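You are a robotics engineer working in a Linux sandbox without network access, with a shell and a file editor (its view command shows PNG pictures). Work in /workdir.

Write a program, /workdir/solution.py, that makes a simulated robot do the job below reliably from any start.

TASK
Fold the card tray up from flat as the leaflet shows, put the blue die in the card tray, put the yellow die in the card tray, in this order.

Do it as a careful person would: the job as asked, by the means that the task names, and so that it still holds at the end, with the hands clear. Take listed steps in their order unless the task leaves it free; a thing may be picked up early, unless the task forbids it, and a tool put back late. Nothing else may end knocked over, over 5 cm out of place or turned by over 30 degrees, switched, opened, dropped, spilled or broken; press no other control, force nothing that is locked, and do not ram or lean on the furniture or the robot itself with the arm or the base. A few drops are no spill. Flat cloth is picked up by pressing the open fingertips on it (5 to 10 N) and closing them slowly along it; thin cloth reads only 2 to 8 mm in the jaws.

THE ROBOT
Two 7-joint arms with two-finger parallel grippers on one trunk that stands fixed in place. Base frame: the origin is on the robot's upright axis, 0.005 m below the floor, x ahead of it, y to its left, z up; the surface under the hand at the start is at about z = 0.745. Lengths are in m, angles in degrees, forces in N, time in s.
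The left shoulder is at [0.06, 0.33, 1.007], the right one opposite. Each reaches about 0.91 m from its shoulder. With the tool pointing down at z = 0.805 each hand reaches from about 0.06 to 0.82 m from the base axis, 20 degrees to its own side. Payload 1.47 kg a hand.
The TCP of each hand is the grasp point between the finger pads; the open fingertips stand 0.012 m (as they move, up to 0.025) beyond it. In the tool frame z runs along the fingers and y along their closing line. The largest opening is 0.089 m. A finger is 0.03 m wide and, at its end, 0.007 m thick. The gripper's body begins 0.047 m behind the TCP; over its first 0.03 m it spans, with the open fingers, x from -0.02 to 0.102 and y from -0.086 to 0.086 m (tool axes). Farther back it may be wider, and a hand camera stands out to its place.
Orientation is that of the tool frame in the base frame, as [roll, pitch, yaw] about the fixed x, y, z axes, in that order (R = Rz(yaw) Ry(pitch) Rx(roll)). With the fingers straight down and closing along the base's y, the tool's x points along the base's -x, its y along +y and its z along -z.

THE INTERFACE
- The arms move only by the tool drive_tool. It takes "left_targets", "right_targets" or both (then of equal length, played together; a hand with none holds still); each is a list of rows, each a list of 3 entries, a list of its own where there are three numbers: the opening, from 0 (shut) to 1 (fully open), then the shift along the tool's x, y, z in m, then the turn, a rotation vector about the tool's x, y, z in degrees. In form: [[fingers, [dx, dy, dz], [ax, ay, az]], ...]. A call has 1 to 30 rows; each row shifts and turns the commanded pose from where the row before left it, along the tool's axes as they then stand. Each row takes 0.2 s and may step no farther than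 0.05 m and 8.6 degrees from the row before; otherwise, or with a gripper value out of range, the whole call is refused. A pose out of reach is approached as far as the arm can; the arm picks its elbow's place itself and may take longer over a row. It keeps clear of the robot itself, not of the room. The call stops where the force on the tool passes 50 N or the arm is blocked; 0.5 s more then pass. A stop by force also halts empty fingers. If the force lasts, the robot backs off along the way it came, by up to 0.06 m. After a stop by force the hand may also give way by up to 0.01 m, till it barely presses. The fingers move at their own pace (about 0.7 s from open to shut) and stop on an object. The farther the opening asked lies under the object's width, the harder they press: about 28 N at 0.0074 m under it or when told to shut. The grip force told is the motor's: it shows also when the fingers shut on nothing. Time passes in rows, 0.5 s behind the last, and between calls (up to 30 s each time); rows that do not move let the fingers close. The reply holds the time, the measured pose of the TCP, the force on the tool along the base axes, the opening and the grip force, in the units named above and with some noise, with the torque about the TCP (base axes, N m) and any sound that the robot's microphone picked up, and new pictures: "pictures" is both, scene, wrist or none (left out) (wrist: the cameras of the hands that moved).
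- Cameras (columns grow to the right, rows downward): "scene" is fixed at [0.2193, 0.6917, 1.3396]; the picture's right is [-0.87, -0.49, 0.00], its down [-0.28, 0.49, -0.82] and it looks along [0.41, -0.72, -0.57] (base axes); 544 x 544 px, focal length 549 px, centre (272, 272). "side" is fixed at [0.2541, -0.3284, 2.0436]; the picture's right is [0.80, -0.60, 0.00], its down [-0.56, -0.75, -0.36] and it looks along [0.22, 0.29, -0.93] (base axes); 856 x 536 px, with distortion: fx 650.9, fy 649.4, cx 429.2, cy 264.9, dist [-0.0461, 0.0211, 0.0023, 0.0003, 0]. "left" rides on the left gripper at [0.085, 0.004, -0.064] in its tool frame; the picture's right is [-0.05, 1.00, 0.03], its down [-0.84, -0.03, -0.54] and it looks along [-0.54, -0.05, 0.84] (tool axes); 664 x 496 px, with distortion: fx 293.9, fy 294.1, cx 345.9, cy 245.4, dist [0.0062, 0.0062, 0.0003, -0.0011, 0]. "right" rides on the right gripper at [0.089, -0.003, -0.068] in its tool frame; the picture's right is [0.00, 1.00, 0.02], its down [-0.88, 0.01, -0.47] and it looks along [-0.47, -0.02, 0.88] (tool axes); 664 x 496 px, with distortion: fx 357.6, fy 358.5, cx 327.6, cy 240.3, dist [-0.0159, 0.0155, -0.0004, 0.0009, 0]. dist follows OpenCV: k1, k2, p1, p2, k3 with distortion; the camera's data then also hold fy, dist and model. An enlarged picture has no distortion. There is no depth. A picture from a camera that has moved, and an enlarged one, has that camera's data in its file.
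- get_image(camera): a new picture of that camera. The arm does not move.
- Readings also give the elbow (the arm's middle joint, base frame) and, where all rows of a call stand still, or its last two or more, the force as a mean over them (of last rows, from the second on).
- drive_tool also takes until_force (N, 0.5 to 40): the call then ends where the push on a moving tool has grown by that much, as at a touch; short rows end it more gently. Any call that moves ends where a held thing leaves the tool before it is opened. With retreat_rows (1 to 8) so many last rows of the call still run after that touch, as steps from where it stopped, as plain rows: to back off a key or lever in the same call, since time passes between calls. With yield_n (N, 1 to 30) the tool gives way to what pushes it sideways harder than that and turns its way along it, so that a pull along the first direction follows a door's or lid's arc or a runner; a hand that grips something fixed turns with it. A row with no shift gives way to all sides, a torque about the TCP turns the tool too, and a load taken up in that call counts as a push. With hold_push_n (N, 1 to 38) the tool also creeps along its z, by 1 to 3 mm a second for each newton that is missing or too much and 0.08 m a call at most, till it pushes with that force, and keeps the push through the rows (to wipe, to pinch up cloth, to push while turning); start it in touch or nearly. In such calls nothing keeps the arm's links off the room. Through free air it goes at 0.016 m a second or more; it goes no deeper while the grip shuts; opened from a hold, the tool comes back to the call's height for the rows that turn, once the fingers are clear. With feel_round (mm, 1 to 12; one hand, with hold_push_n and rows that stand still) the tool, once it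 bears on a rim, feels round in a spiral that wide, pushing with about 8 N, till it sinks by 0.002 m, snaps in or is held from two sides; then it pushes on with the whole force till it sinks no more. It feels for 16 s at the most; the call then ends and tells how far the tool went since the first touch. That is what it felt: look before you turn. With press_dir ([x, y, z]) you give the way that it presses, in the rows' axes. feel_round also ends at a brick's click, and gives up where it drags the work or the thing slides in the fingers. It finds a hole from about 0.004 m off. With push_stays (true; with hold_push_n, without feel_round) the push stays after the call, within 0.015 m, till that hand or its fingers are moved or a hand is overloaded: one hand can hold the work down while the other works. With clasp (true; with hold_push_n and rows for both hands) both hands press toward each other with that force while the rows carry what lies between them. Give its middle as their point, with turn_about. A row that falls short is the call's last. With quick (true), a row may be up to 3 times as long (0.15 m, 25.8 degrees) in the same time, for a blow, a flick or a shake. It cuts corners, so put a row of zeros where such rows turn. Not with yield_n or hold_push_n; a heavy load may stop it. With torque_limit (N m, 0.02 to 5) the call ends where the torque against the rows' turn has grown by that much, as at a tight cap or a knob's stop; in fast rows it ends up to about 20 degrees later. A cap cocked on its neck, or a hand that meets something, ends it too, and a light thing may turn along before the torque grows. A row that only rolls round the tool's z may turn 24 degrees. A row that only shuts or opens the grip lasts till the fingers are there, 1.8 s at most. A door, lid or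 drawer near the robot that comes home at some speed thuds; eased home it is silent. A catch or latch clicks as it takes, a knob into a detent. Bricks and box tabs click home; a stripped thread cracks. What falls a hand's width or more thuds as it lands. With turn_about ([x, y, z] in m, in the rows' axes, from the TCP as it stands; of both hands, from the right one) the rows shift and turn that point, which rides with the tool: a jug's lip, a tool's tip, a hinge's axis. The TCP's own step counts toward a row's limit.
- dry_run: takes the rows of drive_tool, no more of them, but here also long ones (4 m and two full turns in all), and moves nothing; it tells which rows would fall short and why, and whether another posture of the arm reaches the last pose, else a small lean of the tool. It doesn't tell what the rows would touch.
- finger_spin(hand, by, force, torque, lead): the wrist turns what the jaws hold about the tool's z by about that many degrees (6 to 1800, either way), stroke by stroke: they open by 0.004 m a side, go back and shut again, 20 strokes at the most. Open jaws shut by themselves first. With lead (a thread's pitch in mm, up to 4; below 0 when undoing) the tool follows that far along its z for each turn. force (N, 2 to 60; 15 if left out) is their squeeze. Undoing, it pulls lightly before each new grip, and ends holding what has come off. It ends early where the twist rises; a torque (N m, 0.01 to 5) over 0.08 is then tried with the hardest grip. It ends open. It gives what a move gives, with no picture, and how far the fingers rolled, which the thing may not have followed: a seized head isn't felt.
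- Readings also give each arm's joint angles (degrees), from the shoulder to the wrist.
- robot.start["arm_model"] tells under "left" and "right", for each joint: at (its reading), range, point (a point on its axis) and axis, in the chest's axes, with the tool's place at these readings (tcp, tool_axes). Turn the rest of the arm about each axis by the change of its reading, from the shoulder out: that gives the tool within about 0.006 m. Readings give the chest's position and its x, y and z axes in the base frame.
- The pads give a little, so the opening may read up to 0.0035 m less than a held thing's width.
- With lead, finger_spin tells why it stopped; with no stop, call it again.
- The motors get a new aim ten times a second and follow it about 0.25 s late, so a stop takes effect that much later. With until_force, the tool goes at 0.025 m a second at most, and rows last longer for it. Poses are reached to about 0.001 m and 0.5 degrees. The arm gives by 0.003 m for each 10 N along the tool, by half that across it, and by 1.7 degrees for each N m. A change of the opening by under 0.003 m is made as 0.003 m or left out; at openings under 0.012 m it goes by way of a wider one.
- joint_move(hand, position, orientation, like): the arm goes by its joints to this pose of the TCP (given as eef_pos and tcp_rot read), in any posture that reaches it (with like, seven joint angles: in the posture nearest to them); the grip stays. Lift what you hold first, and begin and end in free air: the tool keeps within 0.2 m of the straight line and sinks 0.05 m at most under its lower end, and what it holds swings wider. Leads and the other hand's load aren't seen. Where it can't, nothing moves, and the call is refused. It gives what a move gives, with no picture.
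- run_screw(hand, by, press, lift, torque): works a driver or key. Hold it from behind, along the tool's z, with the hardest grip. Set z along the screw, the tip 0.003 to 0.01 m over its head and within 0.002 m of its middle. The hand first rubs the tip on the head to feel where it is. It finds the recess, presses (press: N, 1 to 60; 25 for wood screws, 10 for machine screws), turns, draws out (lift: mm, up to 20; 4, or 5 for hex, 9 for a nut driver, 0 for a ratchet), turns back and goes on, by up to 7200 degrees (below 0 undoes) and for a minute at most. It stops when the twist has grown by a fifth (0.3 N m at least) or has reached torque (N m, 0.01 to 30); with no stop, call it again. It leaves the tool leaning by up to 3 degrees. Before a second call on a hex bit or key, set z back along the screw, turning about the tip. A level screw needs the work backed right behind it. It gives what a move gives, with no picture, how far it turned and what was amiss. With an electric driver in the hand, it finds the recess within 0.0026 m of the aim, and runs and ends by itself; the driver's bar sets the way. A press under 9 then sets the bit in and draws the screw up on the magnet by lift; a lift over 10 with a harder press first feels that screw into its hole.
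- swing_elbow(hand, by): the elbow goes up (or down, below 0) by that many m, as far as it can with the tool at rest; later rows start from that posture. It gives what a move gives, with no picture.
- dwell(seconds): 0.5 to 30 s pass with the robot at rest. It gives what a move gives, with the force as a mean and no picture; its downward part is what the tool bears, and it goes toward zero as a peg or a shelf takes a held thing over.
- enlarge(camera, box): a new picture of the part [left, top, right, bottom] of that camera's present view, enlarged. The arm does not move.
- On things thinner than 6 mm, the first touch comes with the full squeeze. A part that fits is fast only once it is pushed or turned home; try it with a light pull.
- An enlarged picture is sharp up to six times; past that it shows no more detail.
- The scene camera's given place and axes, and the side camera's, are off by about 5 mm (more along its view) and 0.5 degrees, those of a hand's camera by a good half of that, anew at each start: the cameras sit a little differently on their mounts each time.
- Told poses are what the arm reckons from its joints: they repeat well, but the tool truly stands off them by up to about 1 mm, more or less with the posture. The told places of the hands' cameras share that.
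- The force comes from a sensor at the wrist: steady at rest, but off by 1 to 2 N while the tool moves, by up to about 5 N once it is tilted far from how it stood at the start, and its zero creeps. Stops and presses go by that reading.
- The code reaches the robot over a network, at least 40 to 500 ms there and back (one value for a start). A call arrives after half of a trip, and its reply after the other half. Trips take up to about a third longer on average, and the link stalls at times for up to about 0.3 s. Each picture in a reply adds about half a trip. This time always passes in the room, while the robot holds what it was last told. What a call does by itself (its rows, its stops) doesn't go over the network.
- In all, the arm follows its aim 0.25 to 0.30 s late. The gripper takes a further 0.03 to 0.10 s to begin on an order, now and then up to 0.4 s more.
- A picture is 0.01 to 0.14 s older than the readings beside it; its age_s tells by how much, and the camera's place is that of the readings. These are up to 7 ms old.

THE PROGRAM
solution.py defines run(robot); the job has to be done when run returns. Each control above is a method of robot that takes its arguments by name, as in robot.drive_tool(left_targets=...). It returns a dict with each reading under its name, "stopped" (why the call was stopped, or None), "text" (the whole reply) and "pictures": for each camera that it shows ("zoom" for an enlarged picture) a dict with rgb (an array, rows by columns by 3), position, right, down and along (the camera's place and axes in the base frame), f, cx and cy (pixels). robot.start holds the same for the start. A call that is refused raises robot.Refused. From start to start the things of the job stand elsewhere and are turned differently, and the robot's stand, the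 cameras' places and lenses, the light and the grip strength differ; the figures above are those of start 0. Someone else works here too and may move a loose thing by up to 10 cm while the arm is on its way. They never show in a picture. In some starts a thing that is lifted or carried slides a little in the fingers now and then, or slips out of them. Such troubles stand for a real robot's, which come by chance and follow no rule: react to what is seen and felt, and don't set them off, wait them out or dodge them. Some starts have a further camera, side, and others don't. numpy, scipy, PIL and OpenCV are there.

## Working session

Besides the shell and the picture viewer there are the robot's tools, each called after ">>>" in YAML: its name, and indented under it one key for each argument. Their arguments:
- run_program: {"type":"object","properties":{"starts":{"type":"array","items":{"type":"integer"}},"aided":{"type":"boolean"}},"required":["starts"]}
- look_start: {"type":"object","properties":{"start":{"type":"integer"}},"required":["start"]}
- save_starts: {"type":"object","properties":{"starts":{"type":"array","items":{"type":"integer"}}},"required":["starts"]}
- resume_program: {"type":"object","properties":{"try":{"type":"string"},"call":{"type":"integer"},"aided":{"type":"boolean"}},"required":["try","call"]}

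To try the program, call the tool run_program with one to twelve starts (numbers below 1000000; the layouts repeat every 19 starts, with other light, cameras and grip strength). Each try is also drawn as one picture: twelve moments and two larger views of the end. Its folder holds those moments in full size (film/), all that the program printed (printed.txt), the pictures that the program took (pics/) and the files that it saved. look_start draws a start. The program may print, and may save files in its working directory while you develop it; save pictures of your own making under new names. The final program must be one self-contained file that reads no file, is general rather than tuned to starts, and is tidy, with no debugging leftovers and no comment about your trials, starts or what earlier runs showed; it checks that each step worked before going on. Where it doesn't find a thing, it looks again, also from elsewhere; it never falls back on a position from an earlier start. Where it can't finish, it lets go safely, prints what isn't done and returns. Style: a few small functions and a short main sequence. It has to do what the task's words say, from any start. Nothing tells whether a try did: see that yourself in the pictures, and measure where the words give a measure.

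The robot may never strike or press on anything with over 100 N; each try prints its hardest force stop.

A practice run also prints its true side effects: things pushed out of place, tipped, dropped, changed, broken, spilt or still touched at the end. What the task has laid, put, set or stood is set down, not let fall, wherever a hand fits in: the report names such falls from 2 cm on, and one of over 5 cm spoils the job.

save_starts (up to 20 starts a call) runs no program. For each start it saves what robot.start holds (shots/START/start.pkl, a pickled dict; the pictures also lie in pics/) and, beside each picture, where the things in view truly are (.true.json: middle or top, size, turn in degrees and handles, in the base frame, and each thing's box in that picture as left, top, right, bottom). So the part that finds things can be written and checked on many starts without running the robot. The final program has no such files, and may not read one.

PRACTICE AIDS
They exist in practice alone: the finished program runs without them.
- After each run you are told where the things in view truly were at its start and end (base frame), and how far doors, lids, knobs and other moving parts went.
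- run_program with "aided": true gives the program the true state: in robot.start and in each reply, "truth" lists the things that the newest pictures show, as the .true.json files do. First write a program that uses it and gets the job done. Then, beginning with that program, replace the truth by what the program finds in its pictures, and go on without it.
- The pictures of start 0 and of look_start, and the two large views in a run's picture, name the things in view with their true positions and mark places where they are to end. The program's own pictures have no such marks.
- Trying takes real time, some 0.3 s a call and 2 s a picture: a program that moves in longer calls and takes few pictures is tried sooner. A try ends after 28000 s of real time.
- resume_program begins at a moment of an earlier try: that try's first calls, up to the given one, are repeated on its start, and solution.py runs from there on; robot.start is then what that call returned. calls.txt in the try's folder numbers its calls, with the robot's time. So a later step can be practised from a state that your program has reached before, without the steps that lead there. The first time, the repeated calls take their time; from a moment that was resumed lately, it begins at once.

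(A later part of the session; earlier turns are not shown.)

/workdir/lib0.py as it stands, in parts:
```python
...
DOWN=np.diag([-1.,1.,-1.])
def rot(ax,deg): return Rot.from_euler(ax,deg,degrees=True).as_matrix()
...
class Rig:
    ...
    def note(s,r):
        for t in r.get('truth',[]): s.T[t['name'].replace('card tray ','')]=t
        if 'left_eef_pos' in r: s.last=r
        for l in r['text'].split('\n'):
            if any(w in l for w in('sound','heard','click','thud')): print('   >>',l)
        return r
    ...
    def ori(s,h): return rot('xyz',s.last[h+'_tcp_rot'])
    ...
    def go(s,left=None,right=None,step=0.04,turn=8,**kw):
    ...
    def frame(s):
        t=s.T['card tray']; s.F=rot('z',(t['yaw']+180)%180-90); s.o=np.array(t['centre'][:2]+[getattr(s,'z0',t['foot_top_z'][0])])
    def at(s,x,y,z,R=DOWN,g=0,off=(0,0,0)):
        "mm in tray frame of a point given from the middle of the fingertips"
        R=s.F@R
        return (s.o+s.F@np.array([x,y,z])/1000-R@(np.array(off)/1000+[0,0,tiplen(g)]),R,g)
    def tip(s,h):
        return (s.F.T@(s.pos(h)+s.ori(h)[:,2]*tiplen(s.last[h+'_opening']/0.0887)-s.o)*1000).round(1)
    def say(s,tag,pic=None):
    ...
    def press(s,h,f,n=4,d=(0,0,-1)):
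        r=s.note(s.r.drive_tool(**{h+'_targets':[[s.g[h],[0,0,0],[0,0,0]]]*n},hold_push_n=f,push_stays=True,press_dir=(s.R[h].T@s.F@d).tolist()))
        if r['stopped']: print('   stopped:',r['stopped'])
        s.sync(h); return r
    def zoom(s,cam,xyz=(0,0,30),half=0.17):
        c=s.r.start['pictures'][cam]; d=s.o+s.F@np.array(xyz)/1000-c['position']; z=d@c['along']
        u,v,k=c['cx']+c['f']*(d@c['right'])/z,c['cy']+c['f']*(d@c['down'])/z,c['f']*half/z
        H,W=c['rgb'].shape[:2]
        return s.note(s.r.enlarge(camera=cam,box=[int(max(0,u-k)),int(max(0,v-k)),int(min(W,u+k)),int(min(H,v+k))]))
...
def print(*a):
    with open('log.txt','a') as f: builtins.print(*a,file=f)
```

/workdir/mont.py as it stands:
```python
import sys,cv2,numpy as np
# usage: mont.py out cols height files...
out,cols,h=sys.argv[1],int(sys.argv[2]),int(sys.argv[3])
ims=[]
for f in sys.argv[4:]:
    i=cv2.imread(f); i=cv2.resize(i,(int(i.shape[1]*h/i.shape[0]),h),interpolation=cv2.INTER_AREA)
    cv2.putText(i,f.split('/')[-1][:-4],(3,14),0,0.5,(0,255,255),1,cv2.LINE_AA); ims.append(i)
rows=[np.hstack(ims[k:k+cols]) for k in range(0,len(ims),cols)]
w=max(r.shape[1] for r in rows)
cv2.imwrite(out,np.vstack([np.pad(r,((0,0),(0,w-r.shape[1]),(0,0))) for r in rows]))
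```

>>> run_program:
  starts: [3]
  aided: true

```text
start 3: the program ran to its end; ended at 59 s after 40 calls; force stops 0; side effects: none; picture: runs/005_start3/film.png
truly, at the start (base frame, m): card tray middle [0.494, 0.032, 0.738], turned -88.0 degrees; blue die middle [0.572, 0.286, 0.749], turned 62.0 degrees; card tray inside top [0.498, 0.032, 0.739], turned -88.0 degrees; yellow die middle [0.551, -0.357, 0.747], turned -157.0 degrees; card tray left inner wall middle [0.488, 0.216, 0.738], turned to 0.0 degrees (shut 90.0, open 0.0); card tray left wall top middle [0.489, 0.187, 0.738], turned to 0.0 degrees (shut 90.0, open 0.0); card tray left outer wall middle [0.49, 0.157, 0.738], turned to 0.0 degrees (shut 90.0, open 0.0); card tray left front ear middle [0.403, 0.151, 0.738], turned to 0.0 degrees (shut 90.0, open 0.0); card tray left back ear middle [0.577, 0.157, 0.738], turned to 0.0 degrees (shut 90.0, open 0.0); card tray right inner wall middle [0.5, -0.152, 0.738], turned to 0.0 degrees (shut 90.0, open 0.0); card tray right front ear middle [0.412, -0.093, 0.738], turned to 0.0 degrees (shut 90.0, open 0.0); card tray right wall top middle [0.499, -0.123, 0.738], turned to 0.0 degrees (shut 90.0, open 0.0); card tray right outer wall middle [0.498, -0.093, 0.738], turned to 0.0 degrees (shut 90.0, open 0.0); card tray right back ear middle [0.585, -0.087, 0.738], turned to 0.0 degrees (shut 90.0, open 0.0); card tray front wall middle [0.406, 0.029, 0.738], turned to 0.0 degrees (shut 90.0, open 0.0); card tray back wall middle [0.582, 0.035, 0.738], turned to 0.0 degrees (shut 90.0, open 0.0)
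truly, at the end (base frame, m): card tray middle [0.495, 0.031, 0.738], turned -88.0 degrees; blue die middle [0.572, 0.286, 0.749], turned 62.0 degrees; card tray inside top [0.499, 0.031, 0.739], turned -88.0 degrees; yellow die middle [0.551, -0.357, 0.747], turned -157.0 degrees; card tray front wall middle [0.407, 0.028, 0.738], turned to 0.0 degrees (shut 90.0, open 0.0); card tray right front ear middle [0.412, -0.094, 0.738], turned to 0.0 degrees (shut 90.0, open 0.0); card tray left outer wall middle [0.491, 0.156, 0.738], turned to 0.0 degrees (shut 90.0, open 0.0); card tray left wall top middle [0.49, 0.186, 0.738], turned to -0.0 degrees (shut 90.0, open 0.0); card tray left front ear middle [0.405, 0.15, 0.738], turned to 0.0 degrees (shut 90.0, open 0.0); card tray right outer wall middle [0.499, -0.094, 0.738], turned to 0.0 degrees (shut 90.0, open 0.0); card tray left back ear middle [0.578, 0.156, 0.738], turned to 0.0 degrees (shut 90.0, open 0.0); card tray left inner wall middle [0.489, 0.215, 0.738], turned to -0.0 degrees (shut 90.0, open 0.0); card tray right wall top middle [0.5, -0.124, 0.738], turned to 0.0 degrees (shut 90.0, open 0.0); card tray back wall middle [0.583, 0.034, 0.738], turned to 0.0 degrees (shut 90.0, open 0.0); card tray right inner wall middle [0.501, -0.153, 0.738], turned to -0.0 degrees (shut 90.0, open 0.0); card tray right back ear middle [0.586, -0.088, 0.738], turned to 0.0 degrees (shut 90.0, open 0.0)
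truly, parts that move: card tray left inner wall turns from 90 (shut) to 0 (open) degrees: 0 at the start, 0 to 0 on the way, -0 at the end; card tray left wall top turns from 90 (shut) to 0 (open) degrees: 0 at the start, 0 to 0 on the way, -0 at the end; card tray left outer wall turns from 90 (shut) to 0 (open) degrees: 0 at the start, 0 to 0 on the way, 0 at the end; card tray left front ear turns from 90 (shut) to 0 (open) degrees: 0 at the start, 0 to 0 on the way, 0 at the end; card tray left back ear turns from 90 (shut) to 0 (open) degrees: 0 at the start, 0 to 0 on the way, 0 at the end; card tray right inner wall turns from 90 (shut) to 0 (open) degrees: 0 at the start, 0 to 0 on the way, -0 at the end; card tray right front ear turns from 90 (shut) to 0 (open) degrees: 0 at the start, 0 to 0 on the way, 0 at the end; card tray right wall top turns from 90 (shut) to 0 (open) degrees: 0 at the start, 0 to 0 on the way, 0 at the end
```

```bash
cd /workdir; cat > last.sh <<'E'
ls -d runs/*/ | sort | tail -1
E
d=$(sh last.sh); cat $(find $d -name log.txt)
```

```text
   stopped: 6 (left hand): the force on the tool changed by as much as w
['time_s: 8.4', "left joints allow a turn about the tool's z of: [140.0, -300.0]"]
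hold |L 0.3,69.4,11.4 f -4.6,3.8,24.5 |R -150.1,-100.4,99.2 f 0.1,-0.3,-0.6 |FB 0 0 l:e 0 0 w 0 0 0 r:e 0 0 w 0 0 0 | 1,-1,2 -88 0
   stopped: 6 (right hand): the force on the tool changed by as much as 
side edge |L 0.4,69.3,11.4 f -4.6,3.7,24.7 |R -132.0,-40.7,0.5 f 0.1,-0.2,-0.2 |FB 0 0 l:e 0 0 w 0 0 0 r:e 0 0 w 0 0 0 | 1,-1,2 -88 0
 a0 |L 0.4,69.3,11.4 f -4.6,3.6,24.5 |R -130.9,-40.7,0.5 f 0.1,-0.1,-0.3 |FB 0 0 l:e 0 0 w 0 0 0 r:e 0 0 w 0 0 0 | 1,-1,2 -88 0
 a3 |L 0.5,69.3,11.4 f -4.5,3.4,24.5 |R -130.4,-41.0,3.3 f -0.1,0.1,-0.5 |FB 0 0 l:e 0 0 w 0 0 0 r:e 0 0 w 0 0 0 | 1,-1,2 -88 0
 a6 |L 0.5,69.3,11.4 f -4.4,3.4,24.4 |R -129.9,-40.1,5.7 f -0.1,0.2,-0.5 |FB 0 0 l:e 0 0 w 0 0 0 r:e 0 0 w 0 0 0 | 1,-1,2 -88 0
 a12 |L 0.5,69.3,11.4 f -4.3,3.5,24.1 |R -129.5,-40.4,11.1 f 0.2,-0.2,-0.4 |FB 0 0 l:e 0 0 w 0 0 0 r:e 0 0 w 0 0 0 | 1,-1,2 -88 0
 a30 |L 0.6,69.2,11.4 f -4.3,3.3,24.5 |R -123.1,-40.5,27.1 f 0.0,0.4,-0.7 |FB 0 0 l:e 0 0 w 0 0 0 r:e 0 0 w 0 0 0 | 1,-1,2 -88 0
off |L 0.6,69.2,11.4 f -4.5,3.5,24.3 |R -149.4,-39.8,29.8 f -0.4,-0.1,-0.4 |FB 0 0 l:e 0 0 w 0 0 0 r:e 0 0 w 0 0 0 | 1,-1,2 -88 0
   stopped: 12 (right hand): the force on the tool changed by as much as
back edge |L 1.2,69.0,11.5 f -3.7,3.1,23.9 |R -119.0,-39.5,2.4 f 0.8,-0.1,1.4 |FB 0 0 l:e 0 0 w 0 0 0 r:e 0 0 w 0 0 0 | 1,-1,2 -88 0
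 a0 |L 1.2,69.0,11.5 f -3.3,3.1,23.6 |R -119.2,-39.7,1.9 f -1.5,-0.5,2.4 |FB 0 0 l:e 0 0 w 0 0 0 r:e 0 0 w 0 0 0 | 1,-1,2 -88 0
 a3 |L 1.2,69.0,11.5 f -3.5,3.1,23.8 |R -118.3,-39.7,4.1 f -0.1,0.1,-0.3 |FB 0 0 l:e 0 0 w 0 0 0 r:e 0 0 w 0 0 0 | 1,-1,2 -88 0
 a6 |L 1.2,69.0,11.5 f -3.7,3.0,23.7 |R -118.9,-39.8,7.1 f 0.1,0.1,-0.5 |FB 0 0 l:e 0 0 w 0 0 0 r:e 0 0 w 0 0 0 | 1,-1,2 -88 0
 a12 |L 1.2,69.0,11.5 f -3.4,3.0,23.7 |R -118.1,-40.1,11.9 f 0.3,-0.0,-0.4 |FB 0 0 l:e 0 0 w 0 0 0 r:e 0 0 w 0 0 0 | 1,-1,2 -88 0
 a30 |L 1.3,68.9,11.5 f -3.4,3.0,23.6 |R -110.7,-40.2,27.2 f -0.0,-0.2,-0.4 |FB 0 0 l:e 0 0 w 0 0 0 r:e 0 0 w 0 0 0 | 1,-1,2 -88 0
off |L 1.3,68.9,11.5 f -2.8,2.4,23.0 |R -141.8,-40.8,28.9 f -0.0,-0.2,-0.7 |FB 0 0 l:e 0 0 w 0 0 0 r:e 0 0 w 0 0 0 | 1,-1,2 -88 0
   stopped: 10 (right hand): the force on the tool changed by as much as
pad edge |L 1.4,68.9,11.4 f -3.1,2.3,25.7 |R -70.5,-40.5,4.1 f 0.2,0.1,-0.6 |FB 0 0 l:e 0 0 w 0 0 0 r:e 0 0 w 0 0 0 | 1,-1,2 -88 0
 a0 |L 1.4,68.9,11.4 f -3.1,2.3,25.6 |R -69.2,-40.3,4.3 f 0.2,0.2,-0.5 |FB 0 0 l:e 0 0 w 0 0 0 r:e 0 0 w 0 0 0 | 1,-1,2 -88 0
 a3 |L 1.5,68.8,11.4 f -3.1,2.3,25.8 |R -69.7,-40.9,6.4 f -0.1,-0.1,-0.6 |FB 0 0 l:e 0 0 w 0 0 0 r:e 0 0 w 0 0 0 | 1,-1,2 -88 0
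 a6 |L 1.5,68.7,11.4 f -3.1,2.5,25.7 |R -69.2,-40.7,9.1 f -0.1,0.2,-0.3 |FB 0 0 l:e 0 0 w 0 0 0 r:e 0 0 w 0 0 0 | 1,-1,2 -88 0
 a12 |L 1.5,68.7,11.4 f -3.2,2.4,25.9 |R -68.1,-40.5,15.2 f -0.1,-0.1,-0.6 |FB 0 0 l:e 0 0 w 0 0 0 r:e 0 0 w 0 0 0 | 1,-1,2 -88 0
 a20 |L 1.5,68.7,11.4 f -2.9,2.2,25.5 |R -65.5,-40.3,21.5 f -0.2,0.0,-0.5 |FB 0 0 l:e 0 0 w 0 0 0 r:e 0 0 w 0 0 0 | 1,-1,2 -88 0
off |L 1.5,68.7,11.5 f -2.8,2.1,25.1 |R -91.0,-40.4,32.7 f -0.2,-0.1,-0.9 |FB 0 0 l:e 0 0 w 0 0 0 r:e 0 0 w 0 0 0 | 1,-1,2 -88 0
end |L -1.2,80.6,89.2 f 0.4,0.2,-0.5 |R -90.3,-40.0,32.9 f -0.0,-0.1,-0.5 |FB 0 0 l:e 0 0 w 0 0 0 r:e 0 0 w 0 0 0 | 1,-1,2 -88 0
```

```bash
cd /workdir; cat > e1.py <<'E'
def hold(s,h,x,y,R,g,f):
    s.go(**{h:s.at(x,y,20,R,g)})
    s.go(**{h:s.at(x,y,-5,R,g)},until_force=4,step=0.002)
    r=s.press(h,f,6)
def brief(s,off):
    p=s.tip('right')+s.F.T@s.ori('right')@off; f=s.F.T@s.last['right_ft_force']
    return '(%.1f %.1f f %.1f %.1f a%d)'%(p[0],p[2],f[0],f[2],s.T['front wall']['now'])
def lift(s,name,RR,g,off,F=4,top=20):
    s.go(right=s.at(-125,-40,30,RR,g,off)); s.go(right=s.at(-119,-40,5,RR,g,off))
    s.go(right=s.at(-119,-40,-3,RR,g,off),until_force=2,step=0.001); o=[name,brief(s,off)]
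    s.go(right=(s.p['right']+s.F@[0.004,0,0.0002],s.R['right'],g),step=0.002)
    for k in range(10):
        s.go(right=(s.p['right']+s.F@[0.0008,0,0],s.R['right'],g)); o.append(brief(s,off))
        if (s.F.T@s.last['right_ft_force'])[0]<-F: break
    p0=s.p['right']; o.append('\n   lift')
    for a in (2,4,7,12,top):
        a=np.radians(a)
        s.go(right=(p0+s.F@[0.0525*(1-np.cos(a)),0,0.0525*np.sin(a)],s.R['right'],g),step=0.002); o.append(brief(s,off))
    s.zoom('scene',(-114,-40,15),0.05)
    s.go(right=s.at(-135,-40,30,RR,g,off)); print(*o); s.say('off')
def run(robot):
    s=Rig(robot); s.frame()
    RL=rot('x',-35)@rot('z',90)@DOWN
    s.go(left=s.at(0,80,100,RL,1),right=s.at(-150,-100,100,DOWN,0))
    hold(s,'left',0,70,RL,1,30)
    lift(s,'side',DOWN,0,(-15,0,0),top=12)
    lift(s,'side open',DOWN,1,(-15,0,0),top=12)
    R=rot('z',-270)@DOWN
    s.go(right=[s.at(-125,-140,60,rot('z',-a)@DOWN,0) for a in (0,90,180,270)])
    lift(s,'pad5',rot('y',-5)@R,1,(0,44.3,0),top=20)
    lift(s,'pad15',rot('y',-15)@R,1,(0,44.3,0),top=30)
    s.go(left=s.at(0,80,100,RL,1)); s.say('end')
E
cat lib0.py e1.py > solution.py; echo 'cat $(find $(sh last.sh) -name log.txt)' > log.sh
```

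```text
(no output)
```

>>> run_program:
  starts: [3]
  aided: true

```text
start 3: the program ran to its end; ended at 95 s after 79 calls; force stops 0; side effects: none; picture: runs/006_start3/film.png
truly, at the start (base frame, m): card tray middle [0.494, 0.032, 0.738], turned -88.0 degrees; blue die middle [0.572, 0.286, 0.749], turned 62.0 degrees; card tray inside top [0.498, 0.032, 0.739], turned -88.0 degrees; yellow die middle [0.551, -0.357, 0.747], turned -157.0 degrees; card tray left inner wall middle [0.488, 0.216, 0.738], turned to 0.0 degrees (shut 90.0, open 0.0); card tray left wall top middle [0.489, 0.187, 0.738], turned to 0.0 degrees (shut 90.0, open 0.0); card tray left outer wall middle [0.49, 0.157, 0.738], turned to 0.0 degrees (shut 90.0, open 0.0); card tray left front ear middle [0.403, 0.151, 0.738], turned to 0.0 degrees (shut 90.0, open 0.0); card tray left back ear middle [0.577, 0.157, 0.738], turned to 0.0 degrees (shut 90.0, open 0.0); card tray right inner wall middle [0.5, -0.152, 0.738], turned to 0.0 degrees (shut 90.0, open 0.0); card tray right front ear middle [0.412, -0.093, 0.738], turned to 0.0 degrees (shut 90.0, open 0.0); card tray right wall top middle [0.499, -0.123, 0.738], turned to 0.0 degrees (shut 90.0, open 0.0); card tray right outer wall middle [0.498, -0.093, 0.738], turned to 0.0 degrees (shut 90.0, open 0.0); card tray right back ear middle [0.585, -0.087, 0.738], turned to 0.0 degrees (shut 90.0, open 0.0); card tray front wall middle [0.406, 0.029, 0.738], turned to 0.0 degrees (shut 90.0, open 0.0); card tray back wall middle [0.582, 0.035, 0.738], turned to 0.0 degrees (shut 90.0, open 0.0)
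truly, at the end (base frame, m): card tray middle [0.497, 0.031, 0.738], turned -88.0 degrees; blue die middle [0.572, 0.286, 0.749], turned 62.0 degrees; card tray inside top [0.501, 0.031, 0.739], turned -88.0 degrees; yellow die middle [0.551, -0.357, 0.747], turned -157.0 degrees; card tray front wall middle [0.409, 0.027, 0.738], turned to 0.0 degrees (shut 90.0, open 0.0); card tray right front ear middle [0.415, -0.094, 0.738], turned to 0.0 degrees (shut 90.0, open 0.0); card tray left outer wall middle [0.492, 0.156, 0.738], turned to 0.0 degrees (shut 90.0, open 0.0); card tray left wall top middle [0.49, 0.186, 0.738], turned to -0.0 degrees (shut 90.0, open 0.0); card tray left front ear middle [0.405, 0.149, 0.738], turned to 0.0 degrees (shut 90.0, open 0.0); card tray left back ear middle [0.578, 0.157, 0.738], turned to 0.0 degrees (shut 90.0, open 0.0); card tray left inner wall middle [0.489, 0.215, 0.738], turned to -0.0 degrees (shut 90.0, open 0.0); card tray right outer wall middle [0.502, -0.094, 0.738], turned to 0.0 degrees (shut 90.0, open 0.0); card tray back wall middle [0.585, 0.035, 0.738], turned to 0.0 degrees (shut 90.0, open 0.0); card tray right wall top middle [0.503, -0.124, 0.738], turned to 0.0 degrees (shut 90.0, open 0.0); card tray right inner wall middle [0.504, -0.153, 0.738], turned to 0.0 degrees (shut 90.0, open 0.0); card tray right back ear middle [0.589, -0.087, 0.738], turned to 0.0 degrees (shut 90.0, open 0.0)
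truly, parts that move: card tray left inner wall turns from 90 (shut) to 0 (open) degrees: 0 at the start, 0 to 0 on the way, -0 at the end; card tray left wall top turns from 90 (shut) to 0 (open) degrees: 0 at the start, 0 to 0 on the way, -0 at the end; card tray left outer wall turns from 90 (shut) to 0 (open) degrees: 0 at the start, 0 to 0 on the way, 0 at the end; card tray left front ear turns from 90 (shut) to 0 (open) degrees: 0 at the start, 0 to 0 on the way, 0 at the end; card tray left back ear turns from 90 (shut) to 0 (open) degrees: 0 at the start, 0 to 0 on the way, 0 at the end; card tray right inner wall turns from 90 (shut) to 0 (open) degrees: 0 at the start, 0 to 0 on the way, 0 at the end; card tray right front ear turns from 90 (shut) to 0 (open) degrees: 0 at the start, 0 to 0 on the way, 0 at the end; card tray right wall top turns from 90 (shut) to 0 (open) degrees: 0 at the start, 0 to 0 on the way, 0 at the end
```

```bash
cd /workdir; sh log.sh; python3 mont.py pics/a.png 4 350 $(sh last.sh)/pics/*zoom*.png
```

```text
   stopped: 6 (left hand): the force on the tool changed by as much as w
   stopped: 6 (right hand): the force on the tool changed by as much as 
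side (-119.2 0.1 f 0.2 -0.4 a0) (-114.3 0.9 f -0.1 -0.6 a0) (-113.8 0.2 f -1.0 0.2 a0) (-113.7 0.2 f -2.6 -0.2 a0) (-113.5 0.3 f -3.3 -0.4 a0) (-113.4 0.2 f -4.9 0.8 a0) 
   lift (-112.8 1.4 f -4.0 -1.4 a1) (-112.9 2.4 f -3.3 -1.7 a2) (-110.2 7.0 f -0.2 -0.3 a1) (-110.4 11.3 f 0.0 -0.3 a1) (-110.4 11.2 f -0.1 -0.3 a1)
off |L 1.5,68.8,11.5 f -4.5,3.5,28.9 |R -150.4,-39.8,30.1 f 0.2,-0.1,-0.3 |FB 1 0 l:e 0 0 w 0 0 0 r:e 0 0 w 0 0 0 | 2,-1,2 -88 0
   stopped: 8 (right hand): the force on the tool changed by as much as 
side open (-119.6 0.4 f 0.0 -0.4 a1) (-113.9 0.5 f 0.2 -0.5 a1) (-113.4 0.6 f -0.0 -0.7 a1) (-112.8 0.9 f -0.7 -0.5 a1) (-112.7 0.9 f -1.2 -0.9 a1) (-112.7 0.9 f -2.6 -0.6 a0) (-112.5 0.4 f -4.7 -0.5 a0) 
   lift (-112.4 1.6 f -4.3 -1.5 a1) (-112.0 2.3 f -3.3 -1.9 a2) (-111.7 4.9 f -3.6 -2.3 a5) (-109.2 11.5 f 0.2 -0.5 a0) (-109.4 11.2 f 0.3 -0.5 a0)
off |L 1.8,68.7,11.7 f -4.0,3.9,30.8 |R -149.6,-40.8,30.1 f 0.2,0.2,-0.5 |FB 0 0 l:e 0 0 w 0 0 0 r:e 0 0 w 0 0 0 | 2,-1,2 -88 0
   stopped: 6 (right hand): the force on the tool changed by as much as 
pad5 (-118.8 1.1 f 0.2 -0.4 a0) (-113.6 1.3 f 0.0 -0.5 a0) (-112.5 1.7 f 0.1 -0.5 a0) (-111.9 1.3 f 0.1 -0.5 a0) (-111.9 1.2 f 0.1 -0.5 a0) (-111.5 1.2 f -1.7 -0.6 a0) (-111.3 1.2 f -2.9 -0.9 a0) (-111.2 0.9 f -4.9 -0.3 a0) 
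   lift (-111.3 2.1 f -4.3 -1.1 a1) (-110.9 3.1 f -4.2 -1.5 a2) (-110.4 6.1 f -3.8 -2.1 a5) (-107.5 11.5 f -0.3 -0.7 a0) (-105.5 19.4 f 0.0 -0.6 a0)
off |L 2.6,68.2,11.4 f -2.8,3.4,30.1 |R -90.6,-39.8,34.0 f 0.1,0.2,-0.7 |FB 0 0 l:e 0 0 w 0 0 0 r:e 0 0 w 0 0 0 | 3,-1,2 -88 0
   stopped: 6 (right hand): the force on the tool changed by as much as 
pad15 (-119.0 1.8 f 0.1 -0.3 a0) (-113.5 2.6 f -0.1 -0.3 a0) (-113.2 2.1 f 0.1 -0.1 a0) (-112.0 2.7 f 0.0 -0.1 a0) (-111.0 1.8 f -0.4 0.1 a0) (-110.0 2.7 f -0.0 0.5 a0) (-110.0 2.8 f -0.5 1.6 a0) (-109.7 2.8 f -1.3 2.3 a0) (-109.4 3.1 f -2.5 2.9 a0) (-109.2 3.3 f -2.3 2.7 a0) (-107.8 3.5 f -2.1 3.1 a0) 
   lift (-107.0 4.3 f -0.7 1.5 a0) (-106.0 5.6 f 0.5 -0.3 a0) (-105.9 8.4 f 0.5 -0.3 a0) (-105.0 13.2 f 0.2 -0.6 a0) (-99.0 29.4 f 0.4 -0.5 a0)
off |L 2.7,67.9,11.4 f -2.5,2.7,30.0 |R -90.2,-39.4,42.4 f 0.3,-0.1,-0.2 |FB 0 0 l:e 0 0 w 0 0 0 r:e 0 0 w 0 0 0 | 3,-2,2 -88 0
end |L -0.3,80.1,87.9 f 0.4,0.2,0.1 |R -89.8,-39.3,42.2 f 0.1,-0.3,-0.6 |FB 0 0 l:e 0 0 w 0 0 0 r:e 0 0 w 0 0 0 | 3,-1,2 -88 0
```

View /workdir/pics/a.png

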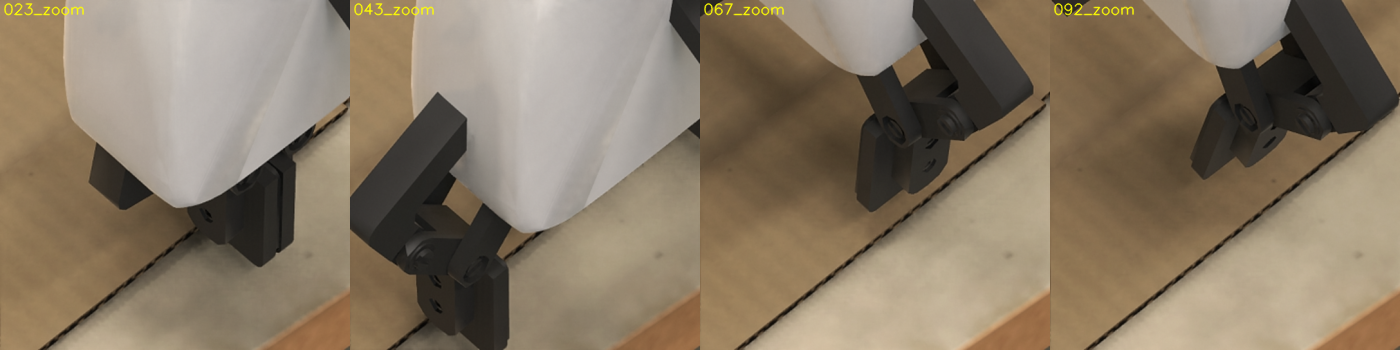

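```bash
cd /workdir; cat > e1.py <<'E'
def hold(s,h,x,y,R,g,f):
    s.go(**{h:s.at(x,y,20,R,g)})
    s.go(**{h:s.at(x,y,-5,R,g)},until_force=4,step=0.002)
    r=s.press(h,f,6)
def brief(s,off):
    p=s.tip('right')+s.F.T@s.ori('right')@off; f=s.F.T@s.last['right_ft_force']
    return '(%.1f %.1f f %.1f %.1f a%.1f)'%(p[0],p[2],f[0],f[2],s.T['front wall']['now'])
Y=-40
def lift(s,name,RR,g,off,F=4,angs=()):
    s.go(right=s.at(-125,Y,30,RR,g,off)); s.go(right=s.at(-119,Y,5,RR,g,off))
    s.go(right=s.at(-119,Y,-3,RR,g,off),until_force=2,step=0.001); o=[name,brief(s,off)]
    s.go(right=(s.p['right']+s.F@[0.005,0,-0.0003],s.R['right'],g),step=0.002)
    for k in range(10):
        s.go(right=(s.p['right']+s.F@[0.0015,0,0],s.R['right'],g)); o.append(brief(s,off))
        if (s.F.T@s.last['right_ft_force'])[0]<-F: break
    p0=s.p['right']; o.append('\n   lift')
    for a in angs:
        a=np.radians(a)
        s.go(right=(p0+s.F@[0.0525*(1-np.cos(a)),0,0.0525*np.sin(a)],s.R['right'],g),step=0.002); o.append(brief(s,off))
    s.zoom('scene',(-114,Y,15),0.1)
    s.go(right=s.at(-135,Y,s.tip('right')[2],RR,g,off)); print(*o); s.say('off')
def run(robot):
    s=Rig(robot); s.frame()
    RL=rot('x',-35)@rot('z',90)@DOWN
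    s.go(left=s.at(0,80,100,RL,1),right=s.at(-150,-100,100,DOWN,0))
    hold(s,'left',0,70,RL,1,36)
    lift(s,'side open',DOWN,1,(-15,0,0),10,(3,6,9,12,15,20,25))
    lift(s,'side open',DOWN,1,(-15,0,0),10,(5,10,15,20,25,30,40))
    s.go(left=s.at(0,80,100,RL,1)); s.say('end')
E
cat lib0.py e1.py > solution.py
```

```text
(no output)
```

>>> run_program:
  starts: [3]
  aided: true

```text
start 3: the program ran to its end; ended at 51 s after 42 calls; force stops 0; side effects: none; picture: runs/007_start3/film.png
truly, at the start (base frame, m): card tray middle [0.494, 0.032, 0.738], turned -88.0 degrees; blue die middle [0.572, 0.286, 0.749], turned 62.0 degrees; card tray inside top [0.498, 0.032, 0.739], turned -88.0 degrees; yellow die middle [0.551, -0.357, 0.747], turned -157.0 degrees; card tray left inner wall middle [0.488, 0.216, 0.738], turned to 0.0 degrees (shut 90.0, open 0.0); card tray left wall top middle [0.489, 0.187, 0.738], turned to 0.0 degrees (shut 90.0, open 0.0); card tray left outer wall middle [0.49, 0.157, 0.738], turned to 0.0 degrees (shut 90.0, open 0.0); card tray left front ear middle [0.403, 0.151, 0.738], turned to 0.0 degrees (shut 90.0, open 0.0); card tray left back ear middle [0.577, 0.157, 0.738], turned to 0.0 degrees (shut 90.0, open 0.0); card tray right inner wall middle [0.5, -0.152, 0.738], turned to 0.0 degrees (shut 90.0, open 0.0); card tray right front ear middle [0.412, -0.093, 0.738], turned to 0.0 degrees (shut 90.0, open 0.0); card tray right wall top middle [0.499, -0.123, 0.738], turned to 0.0 degrees (shut 90.0, open 0.0); card tray right outer wall middle [0.498, -0.093, 0.738], turned to 0.0 degrees (shut 90.0, open 0.0); card tray right back ear middle [0.585, -0.087, 0.738], turned to 0.0 degrees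 (shut 90.0, open 0.0); card tray front wall middle [0.406, 0.029, 0.738], turned to 0.0 degrees (shut 90.0, open 0.0); card tray back wall middle [0.582, 0.035, 0.738], turned to 0.0 degrees (shut 90.0, open 0.0)
truly, at the end (base frame, m): card tray middle [0.499, 0.032, 0.738], turned -87.0 degrees; blue die middle [0.572, 0.286, 0.749], turned 62.0 degrees; card tray inside top [0.503, 0.032, 0.739], turned -87.0 degrees; yellow die middle [0.551, -0.357, 0.747], turned -157.0 degrees; card tray front wall middle [0.411, 0.027, 0.738], turned to 0.1 degrees (shut 90.0, open 0.0); card tray left outer wall middle [0.492, 0.157, 0.738], turned to 0.0 degrees (shut 90.0, open 0.0); card tray left wall top middle [0.49, 0.186, 0.738], turned to -0.0 degrees (shut 90.0, open 0.0); card tray right front ear middle [0.419, -0.095, 0.738], turned to 0.0 degrees (shut 90.0, open 0.0); card tray left front ear middle [0.405, 0.149, 0.738], turned to 0.0 degrees (shut 90.0, open 0.0); card tray left inner wall middle [0.488, 0.216, 0.738], turned to -0.0 degrees (shut 90.0, open 0.0); card tray left back ear middle [0.579, 0.159, 0.738], turned to 0.0 degrees (shut 90.0, open 0.0); card tray back wall middle [0.587, 0.037, 0.738], turned to 0.0 degrees (shut 90.0, open 0.0); card tray right outer wall middle [0.506, -0.093, 0.738], turned to 0.0 degrees (shut 90.0, open 0.0); card tray right wall top middle [0.508, -0.123, 0.738], turned to -0.0 degrees (shut 90.0, open 0.0); card tray right inner wall middle [0.51, -0.152, 0.738], turned to -0.0 degrees (shut 90.0, open 0.0); card tray right back ear middle [0.593, -0.085, 0.738], turned to 0.0 degrees (shut 90.0, open 0.0)
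truly, parts that move: card tray left inner wall turns from 90 (shut) to 0 (open) degrees: 0 at the start, 0 to 0 on the way, -0 at the end; card tray left wall top turns from 90 (shut) to 0 (open) degrees: 0 at the start, 0 to 0 on the way, -0 at the end; card tray left outer wall turns from 90 (shut) to 0 (open) degrees: 0 at the start, 0 to 0 on the way, 0 at the end; card tray left front ear turns from 90 (shut) to 0 (open) degrees: 0 at the start, 0 to 0 on the way, 0 at the end; card tray left back ear turns from 90 (shut) to 0 (open) degrees: 0 at the start, 0 to 0 on the way, 0 at the end; card tray right inner wall turns from 90 (shut) to 0 (open) degrees: 0 at the start, 0 to 0 on the way, -0 at the end; card tray right front ear turns from 90 (shut) to 0 (open) degrees: 0 at the start, 0 to 0 on the way, 0 at the end; card tray right wall top turns from 90 (shut) to 0 (open) degrees: 0 at the start, 0 to 0 on the way, -0 at the end
```

```bash
cd /workdir; sh log.sh
```

```text
   stopped: 6 (left hand): the force on the tool changed by as much as w
   stopped: 7 (right hand): the force on the tool changed by as much as 
side open (-120.3 0.7 f 0.2 -0.5 a0.0) (-114.3 0.4 f -1.9 1.2 a-0.0) (-113.9 0.4 f -4.7 1.0 a-0.0) (-112.9 0.2 f -6.8 2.0 a-0.0) (-112.6 0.1 f -8.8 3.3 a-0.0) (-112.3 0.5 f -10.6 4.3 a-0.0) 
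   lift (-111.4 0.5 f -7.1 -0.9 a0.2) (-111.4 3.2 f -7.1 -1.6 a2.7) (-111.0 5.1 f -6.7 -2.0 a5.3) (-110.5 7.8 f -7.6 -2.3 a8.1) (-109.9 10.1 f -7.2 -2.7 a10.3) (-103.1 18.9 f 0.2 -0.1 a0.0) (-101.8 22.6 f 0.3 -0.5 a0.0)
off |L 3.1,69.1,11.5 f -3.5,3.9,34.9 |R -148.6,-40.7,22.3 f 0.0,0.0,0.0 |FB 0 0 l:e 0 0 w 0 0 0 r:e 0 0 w 0 0 0 | 3,-1,2 -87 0
   stopped: 7 (right hand): the force on the tool changed by as much as 
side open (-117.9 0.5 f 0.2 0.1 a0.0) (-111.9 0.4 f -1.2 1.9 a0.0) (-110.9 0.3 f -2.3 1.4 a-0.0) (-110.6 0.3 f -4.1 1.3 a-0.0) (-110.6 0.3 f -7.8 4.4 a-0.0) (-110.5 0.4 f -9.9 4.0 a0.0) (-110.5 0.5 f -12.1 4.8 a0.0) 
   lift (-109.6 1.7 f -8.9 -0.8 a1.2) (-108.8 5.2 f -7.7 -1.9 a4.9) (-108.3 9.4 f -7.9 -2.8 a9.2) (-106.9 13.7 f -9.0 -3.3 a13.6) (-98.6 21.9 f 0.1 -0.7 a0.1) (-96.6 27.0 f -0.1 -0.2 a0.1) (-91.3 34.3 f 0.1 -0.6 a0.1)
off |L 4.6,68.4,11.3 f -2.2,2.8,36.2 |R -149.9,-40.1,34.5 f 0.3,-0.1,-0.4 |FB 0 0 l:e 0 0 w 0 0 0 r:e 0 0 w 0 0 0 | 5,-1,2 -87 0
end |L -0.9,81.3,84.4 f 0.7,0.4,0.3 |R -149.3,-40.1,34.1 f 0.4,-0.1,-0.6 |FB 0 0 l:e 0 0 w 0 0 0 r:e 0 0 w 0 0 0 | 5,-0,2 -87 0
```

```bash
cd /workdir
cat > e1.py <<'E'
def hold(s,h,x,y,R,g,f):
    s.go(**{h:s.at(x,y,20,R,g)})
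    s.go(**{h:s.at(x,y,-5,R,g)},until_force=4,step=0.002)
    r=s.press(h,f,6)
def brief(s,off):
    p=s.tip('right')+s.F.T@s.ori('right')@off; f=s.F.T@s.last['right_ft_force']
    return '(%.1f %.1f f %.1f %.1f a%.1f)'%(p[0],p[2],f[0],f[2],s.T['front wall']['now'])
Y=-35
def run(robot):
    s=Rig(robot); s.frame()
    RL=rot('x',-40)@rot('z',90)@DOWN
    s.go(left=s.at(0,80,100,RL,1),right=s.at(-150,-100,100,DOWN,0))
    hold(s,'left',10,60,RL,0.9,37)
    RR,g,off=DOWN,0.1,(-15,0,0)
    s.go(right=s.at(-125,Y,30,RR,g,off)); s.go(right=s.at(-119,Y,5,RR,g,off))
    s.go(right=s.at(-119,Y,-3,RR,g,off),until_force=2,step=0.001); o=[brief(s,off)]
    arc=lambda a,r:s.at(-61.5-r*np.cos(np.radians(a)),Y,0.3+r*np.sin(np.radians(a)),RR,g,off)
    for a in (0,10,20,30,40,50,60):
        s.go(right=arc(a,41),step=0.003); o.append(brief(s,off))
    s.go(right=s.at(-135,Y,40,RR,g,off),step=0.01); print(*o); s.say('off')
    robot.dwell(seconds=5); s.go(right=s.at(-135,Y,8,RR,g,off)); s.say('5s')
    if s.T['front wall']['now']>12:
      for x,z in ((-80,8),(-64,30),(-52,30),(-40,30),(-25,30),(-25,20),(-25,12)):
        if z<30 and x>-80: s.go(right=s.at(x,Y,30,RR,g,off),step=0.008)
        s.go(right=s.at(x,Y,z,RR,g,off),step=0.008); a=brief(s,off)
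        s.go(right=[s.at(x,Y,30,RR,g,off),s.at(-120,Y,30,RR,g,off)],step=0.02); b=brief(s,off); s.note(robot.dwell(seconds=8)); print(a,b,brief(s,off))
    s.note(robot.dwell(seconds=30)); s.say('30s')
    s.go(left=s.at(0,80,100,RL,1)); s.say('end')
E
cat lib0.py e1.py > solution.py
```

```text
(no output)
```

>>> run_program:
  starts: [3]
  aided: true

```text
start 3: the program ran to its end; ended at 64 s after 19 calls; force stops 0; side effects: none; picture: runs/008_start3/film.png
truly, at the start (base frame, m): card tray middle [0.494, 0.032, 0.738], turned -88.0 degrees; blue die middle [0.572, 0.286, 0.749], turned 62.0 degrees; card tray inside top [0.498, 0.032, 0.739], turned -88.0 degrees; yellow die middle [0.551, -0.357, 0.747], turned -157.0 degrees; card tray left inner wall middle [0.488, 0.216, 0.738], turned to 0.0 degrees (shut 90.0, open 0.0); card tray left wall top middle [0.489, 0.187, 0.738], turned to 0.0 degrees (shut 90.0, open 0.0); card tray left outer wall middle [0.49, 0.157, 0.738], turned to 0.0 degrees (shut 90.0, open 0.0); card tray left front ear middle [0.403, 0.151, 0.738], turned to 0.0 degrees (shut 90.0, open 0.0); card tray left back ear middle [0.577, 0.157, 0.738], turned to 0.0 degrees (shut 90.0, open 0.0); card tray right inner wall middle [0.5, -0.152, 0.738], turned to 0.0 degrees (shut 90.0, open 0.0); card tray right front ear middle [0.412, -0.093, 0.738], turned to 0.0 degrees (shut 90.0, open 0.0); card tray right wall top middle [0.499, -0.123, 0.738], turned to 0.0 degrees (shut 90.0, open 0.0); card tray right outer wall middle [0.498, -0.093, 0.738], turned to 0.0 degrees (shut 90.0, open 0.0); card tray right back ear middle [0.585, -0.087, 0.738], turned to 0.0 degrees (shut 90.0, open 0.0);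 card tray front wall middle [0.406, 0.029, 0.738], turned to 0.0 degrees (shut 90.0, open 0.0); card tray back wall middle [0.582, 0.035, 0.738], turned to 0.0 degrees (shut 90.0, open 0.0)
truly, at the end (base frame, m): card tray middle [0.502, 0.033, 0.738], turned -86.0 degrees; blue die middle [0.572, 0.286, 0.749], turned 62.0 degrees; card tray inside top [0.506, 0.033, 0.739], turned -86.0 degrees; yellow die middle [0.551, -0.357, 0.747], turned -157.0 degrees; card tray front wall middle [0.414, 0.026, 0.738], turned to 0.0 degrees (shut 90.0, open 0.0); card tray left outer wall middle [0.493, 0.157, 0.738], turned to 0.1 degrees (shut 90.0, open 0.0); card tray left wall top middle [0.491, 0.187, 0.738], turned to -0.0 degrees (shut 90.0, open 0.0); card tray right front ear middle [0.424, -0.095, 0.738], turned to 0.0 degrees (shut 90.0, open 0.0); card tray left front ear middle [0.406, 0.148, 0.738], turned to 0.1 degrees (shut 90.0, open 0.0); card tray left inner wall middle [0.488, 0.216, 0.738], turned to -0.0 degrees (shut 90.0, open 0.0); card tray left back ear middle [0.579, 0.161, 0.738], turned to 0.0 degrees (shut 90.0, open 0.0); card tray back wall middle [0.59, 0.039, 0.738], turned to 0.0 degrees (shut 90.0, open 0.0); card tray right outer wall middle [0.511, -0.092, 0.738], turned to 0.0 degrees (shut 90.0, open 0.0); card tray right wall top middle [0.513, -0.122, 0.738], turned to -0.0 degrees (shut 90.0, open 0.0); card tray right inner wall middle [0.515, -0.151, 0.738], turned to -0.0 degrees (shut 90.0, open 0.0); card tray right back ear middle [0.597, -0.083, 0.738], turned to 0.0 degrees (shut 90.0, open 0.0)
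truly, parts that move: card tray left inner wall turns from 90 (shut) to 0 (open) degrees: 0 at the start, 0 to 0 on the way, -0 at the end; card tray left wall top turns from 90 (shut) to 0 (open) degrees: 0 at the start, 0 to 0 on the way, -0 at the end; card tray left outer wall turns from 90 (shut) to 0 (open) degrees: 0 at the start, 0 to 0.1 on the way, 0.1 at the end; card tray left front ear turns from 90 (shut) to 0 (open) degrees: 0 at the start, 0 to 0.1 on the way, 0.1 at the end; card tray left back ear turns from 90 (shut) to 0 (open) degrees: 0 at the start, 0 to 0 on the way, 0 at the end; card tray right inner wall turns from 90 (shut) to 0 (open) degrees: 0 at the start, 0 to 0 on the way, -0 at the end; card tray right front ear turns from 90 (shut) to 0 (open) degrees: 0 at the start, 0 to 0 on the way, 0 at the end; card tray right wall top turns from 90 (shut) to 0 (open) degrees: 0 at the start, 0 to 0 on the way, -0 at the end
```

```bash
cd /workdir; sh log.sh
```

```text
   stopped: 6 (left hand): the force on the tool changed by as much as w
   stopped: 7 (right hand): the force on the tool changed by as much as 
(-119.6 1.0 f 0.3 -0.3 a0.0) (-109.3 0.3 f -13.3 7.5 a-0.0) (-107.6 3.5 f -9.4 -1.1 a3.4) (-106.2 10.2 f -8.6 -2.8 a10.2) (-96.5 20.8 f 0.2 -0.2 a-0.0) (-92.0 26.9 f 0.2 -0.7 a-0.0) (-87.5 32.0 f -0.1 -0.2 a-0.0) (-81.2 35.6 f -0.2 -0.6 a-0.0)
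off |L 12.9,58.2,11.5 f -2.8,1.1,35.2 |R -148.2,-35.2,39.8 f 0.0,0.1,-0.4 |FB 0 0 l:e 0 0 w 0 0 0 r:e 0 0 w 0 0 0 | 8,1,2 -86 0
5s |L 12.9,58.2,11.5 f -2.0,-0.0,34.8 |R -148.2,-34.9,8.5 f 0.2,-0.0,-0.5 |FB 0 0 l:e 0 0 w 0 0 0 r:e 0 0 w 0 0 0 | 8,1,2 -86 0
30s |L 12.7,58.1,11.6 f -2.2,0.1,35.0 |R -148.6,-35.0,7.4 f -0.1,0.0,-0.5 |FB 0 0 l:e 0 0 w 0 0 0 r:e 0 0 w 0 0 0 | 8,1,2 -86 0
end |L -3.4,81.8,83.0 f 0.2,0.1,-0.2 |R -148.2,-35.0,7.2 f -0.3,0.1,-0.3 |FB 0 0 l:e 0 0 w 0 0 0 r:e 0 0 w 0 0 0 | 8,1,2 -86 0
```

```bash
cd /workdir; python3 -c "import mujoco" ; sed -i 's/^Y=-35/Y=0/; s/hold(s,.left.,10,60,RL,0.9,37)/hold(s,"left",25,12,RL,0.6,37)/; s/for a in (0,10,20,30,40,50,60)/for a in (0,10,15,20,25,30,35,40,50,60)/' e1.py; cat lib0.py e1.py > solution.py
```

```text
(no output)
```

>>> run_program:
  starts: [3]
  aided: true

```text
start 3: the program ran to its end; ended at 67 s after 22 calls; force stops 0; side effects: none; picture: runs/009_start3/film.png
truly, at the start (base frame, m): card tray middle [0.494, 0.032, 0.738], turned -88.0 degrees; blue die middle [0.572, 0.286, 0.749], turned 62.0 degrees; card tray inside top [0.498, 0.032, 0.739], turned -88.0 degrees; yellow die middle [0.551, -0.357, 0.747], turned -157.0 degrees; card tray left inner wall middle [0.488, 0.216, 0.738], turned to 0.0 degrees (shut 90.0, open 0.0); card tray left wall top middle [0.489, 0.187, 0.738], turned to 0.0 degrees (shut 90.0, open 0.0); card tray left outer wall middle [0.49, 0.157, 0.738], turned to 0.0 degrees (shut 90.0, open 0.0); card tray left front ear middle [0.403, 0.151, 0.738], turned to 0.0 degrees (shut 90.0, open 0.0); card tray left back ear middle [0.577, 0.157, 0.738], turned to 0.0 degrees (shut 90.0, open 0.0); card tray right inner wall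 middle [0.5, -0.152, 0.738], turned to 0.0 degrees (shut 90.0, open 0.0); card tray right front ear middle [0.412, -0.093, 0.738], turned to 0.0 degrees (shut 90.0, open 0.0); card tray right wall top middle [0.499, -0.123, 0.738], turned to 0.0 degrees (shut 90.0, open 0.0); card tray right outer wall middle [0.498, -0.093, 0.738], turned to 0.0 degrees (shut 90.0, open 0.0); card tray right back ear middle [0.585, -0.087, 0.738], turned to 0.0 degrees (shut 90.0, open 0.0); card tray front wall middle [0.406, 0.029, 0.738], turned to 0.0 degrees (shut 90.0, open 0.0); card tray back wall middle [0.582, 0.035, 0.738], turned to 0.0 degrees (shut 90.0, open 0.0)
truly, at the end (base frame, m): card tray middle [0.503, 0.031, 0.738], turned -88.0 degrees; blue die middle [0.572, 0.286, 0.749], turned 62.0 degrees; card tray inside top [0.507, 0.031, 0.739], turned -88.0 degrees; yellow die middle [0.551, -0.357, 0.747], turned -157.0 degrees; card tray front wall middle [0.415, 0.027, 0.74], turned to 4.1 degrees (shut 90.0, open 0.0); card tray left outer wall middle [0.498, 0.156, 0.738], turned to 0.1 degrees (shut 90.0, open 0.0); card tray left wall top middle [0.497, 0.186, 0.738], turned to 0.0 degrees (shut 90.0, open 0.0); card tray left front ear middle [0.411, 0.149, 0.74], turned to 0.0 degrees (shut 90.0, open 0.0); card tray left inner wall middle [0.495, 0.215, 0.738], turned to 0.0 degrees (shut 90.0, open 0.0); card tray left back ear middle [0.585, 0.157, 0.738], turned to 0.1 degrees (shut 90.0, open 0.0); card tray right front ear middle [0.422, -0.094, 0.74], turned to 0.0 degrees (shut 90.0, open 0.0); card tray back wall middle [0.591, 0.035, 0.738], turned to 0.0 degrees (shut 90.0, open 0.0); card tray right outer wall middle [0.508, -0.094, 0.738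], turned to 0.1 degrees (shut 90.0, open 0.0); card tray right wall top middle [0.51, -0.124, 0.738], turned to -0.0 degrees (shut 90.0, open 0.0); card tray right inner wall middle [0.511, -0.153, 0.738], turned to -0.0 degrees (shut 90.0, open 0.0); card tray right back ear middle [0.595, -0.087, 0.738], turned to 0.0 degrees (shut 90.0, open 0.0)
truly, parts that move: card tray left inner wall turns from 90 (shut) to 0 (open) degrees: 0 at the start, 0 to 0 on the way, 0 at the end; card tray left wall top turns from 90 (shut) to 0 (open) degrees: 0 at the start, 0 to 0 on the way, 0 at the end; card tray left outer wall turns from 90 (shut) to 0 (open) degrees: 0 at the start, 0 to 0.1 on the way, 0.1 at the end; card tray left front ear turns from 90 (shut) to 0 (open) degrees: 0 at the start, 0 to 0 on the way, 0 at the end; card tray left back ear turns from 90 (shut) to 0 (open) degrees: 0 at the start, 0 to 0.1 on the way, 0.1 at the end; card tray right inner wall turns from 90 (shut) to 0 (open) degrees: 0 at the start, 0 to 0 on the way, -0 at the end; card tray right front ear turns from 90 (shut) to 0 (open) degrees: 0 at the start, 0 to 0 on the way, 0 at the end; card tray right wall top turns from 90 (shut) to 0 (open) degrees: 0 at the start, 0 to 0 on the way, -0 at the end
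```

```bash
cd /workdir; sh log.sh
```

```text
   stopped: 6 (left hand): the force on the tool changed by as much as w
   stopped: 7 (right hand): the force on the tool changed by as much as 
(-119.4 0.9 f 0.4 -0.3 a0.0) (-111.4 0.4 f -14.8 7.9 a-0.0) (-109.0 3.8 f -9.5 -1.4 a3.6) (-108.7 6.6 f -9.7 -2.1 a6.7) (-108.1 9.7 f -10.6 -2.6 a10.0) (-105.8 12.8 f -9.5 -3.4 a13.2) (-104.9 16.4 f -9.9 -3.1 a16.7) (-103.9 19.2 f -11.8 -1.5 a19.8) (-93.3 26.0 f -0.1 -0.5 a4.1) (-87.9 31.8 f -0.1 -0.4 a4.1) (-81.1 35.6 f 0.0 -0.8 a4.1)
off |L 29.7,10.4,11.7 f -2.8,4.0,37.8 |R -148.8,-0.4,39.8 f -0.1,0.2,-0.4 |FB 4 0 l:e 0 0 w 0 0 0 r:e 0 0 w 0 0 0 | 9,-1,2 -88 0
5s |L 29.7,10.3,11.7 f -2.4,3.7,37.6 |R -148.6,-0.8,7.0 f -0.1,0.3,-0.5 |FB 4 0 l:e 0 0 w 0 0 0 r:e 0 0 w 0 0 0 | 9,-1,2 -88 0
30s |L 29.9,10.1,11.7 f -2.3,3.5,37.3 |R -148.8,-0.7,7.2 f 0.0,0.0,-0.5 |FB 4 0 l:e 0 0 w 0 0 0 r:e 0 0 w 0 0 0 | 9,-1,2 -88 0
end |L -2.7,80.1,80.9 f 0.2,0.3,-0.4 |R -148.4,-0.3,6.9 f 0.0,0.0,-0.3 |FB 4 0 l:e 0 0 w 0 0 0 r:e 0 0 w 0 0 0 | 9,-1,2 -88 0
```

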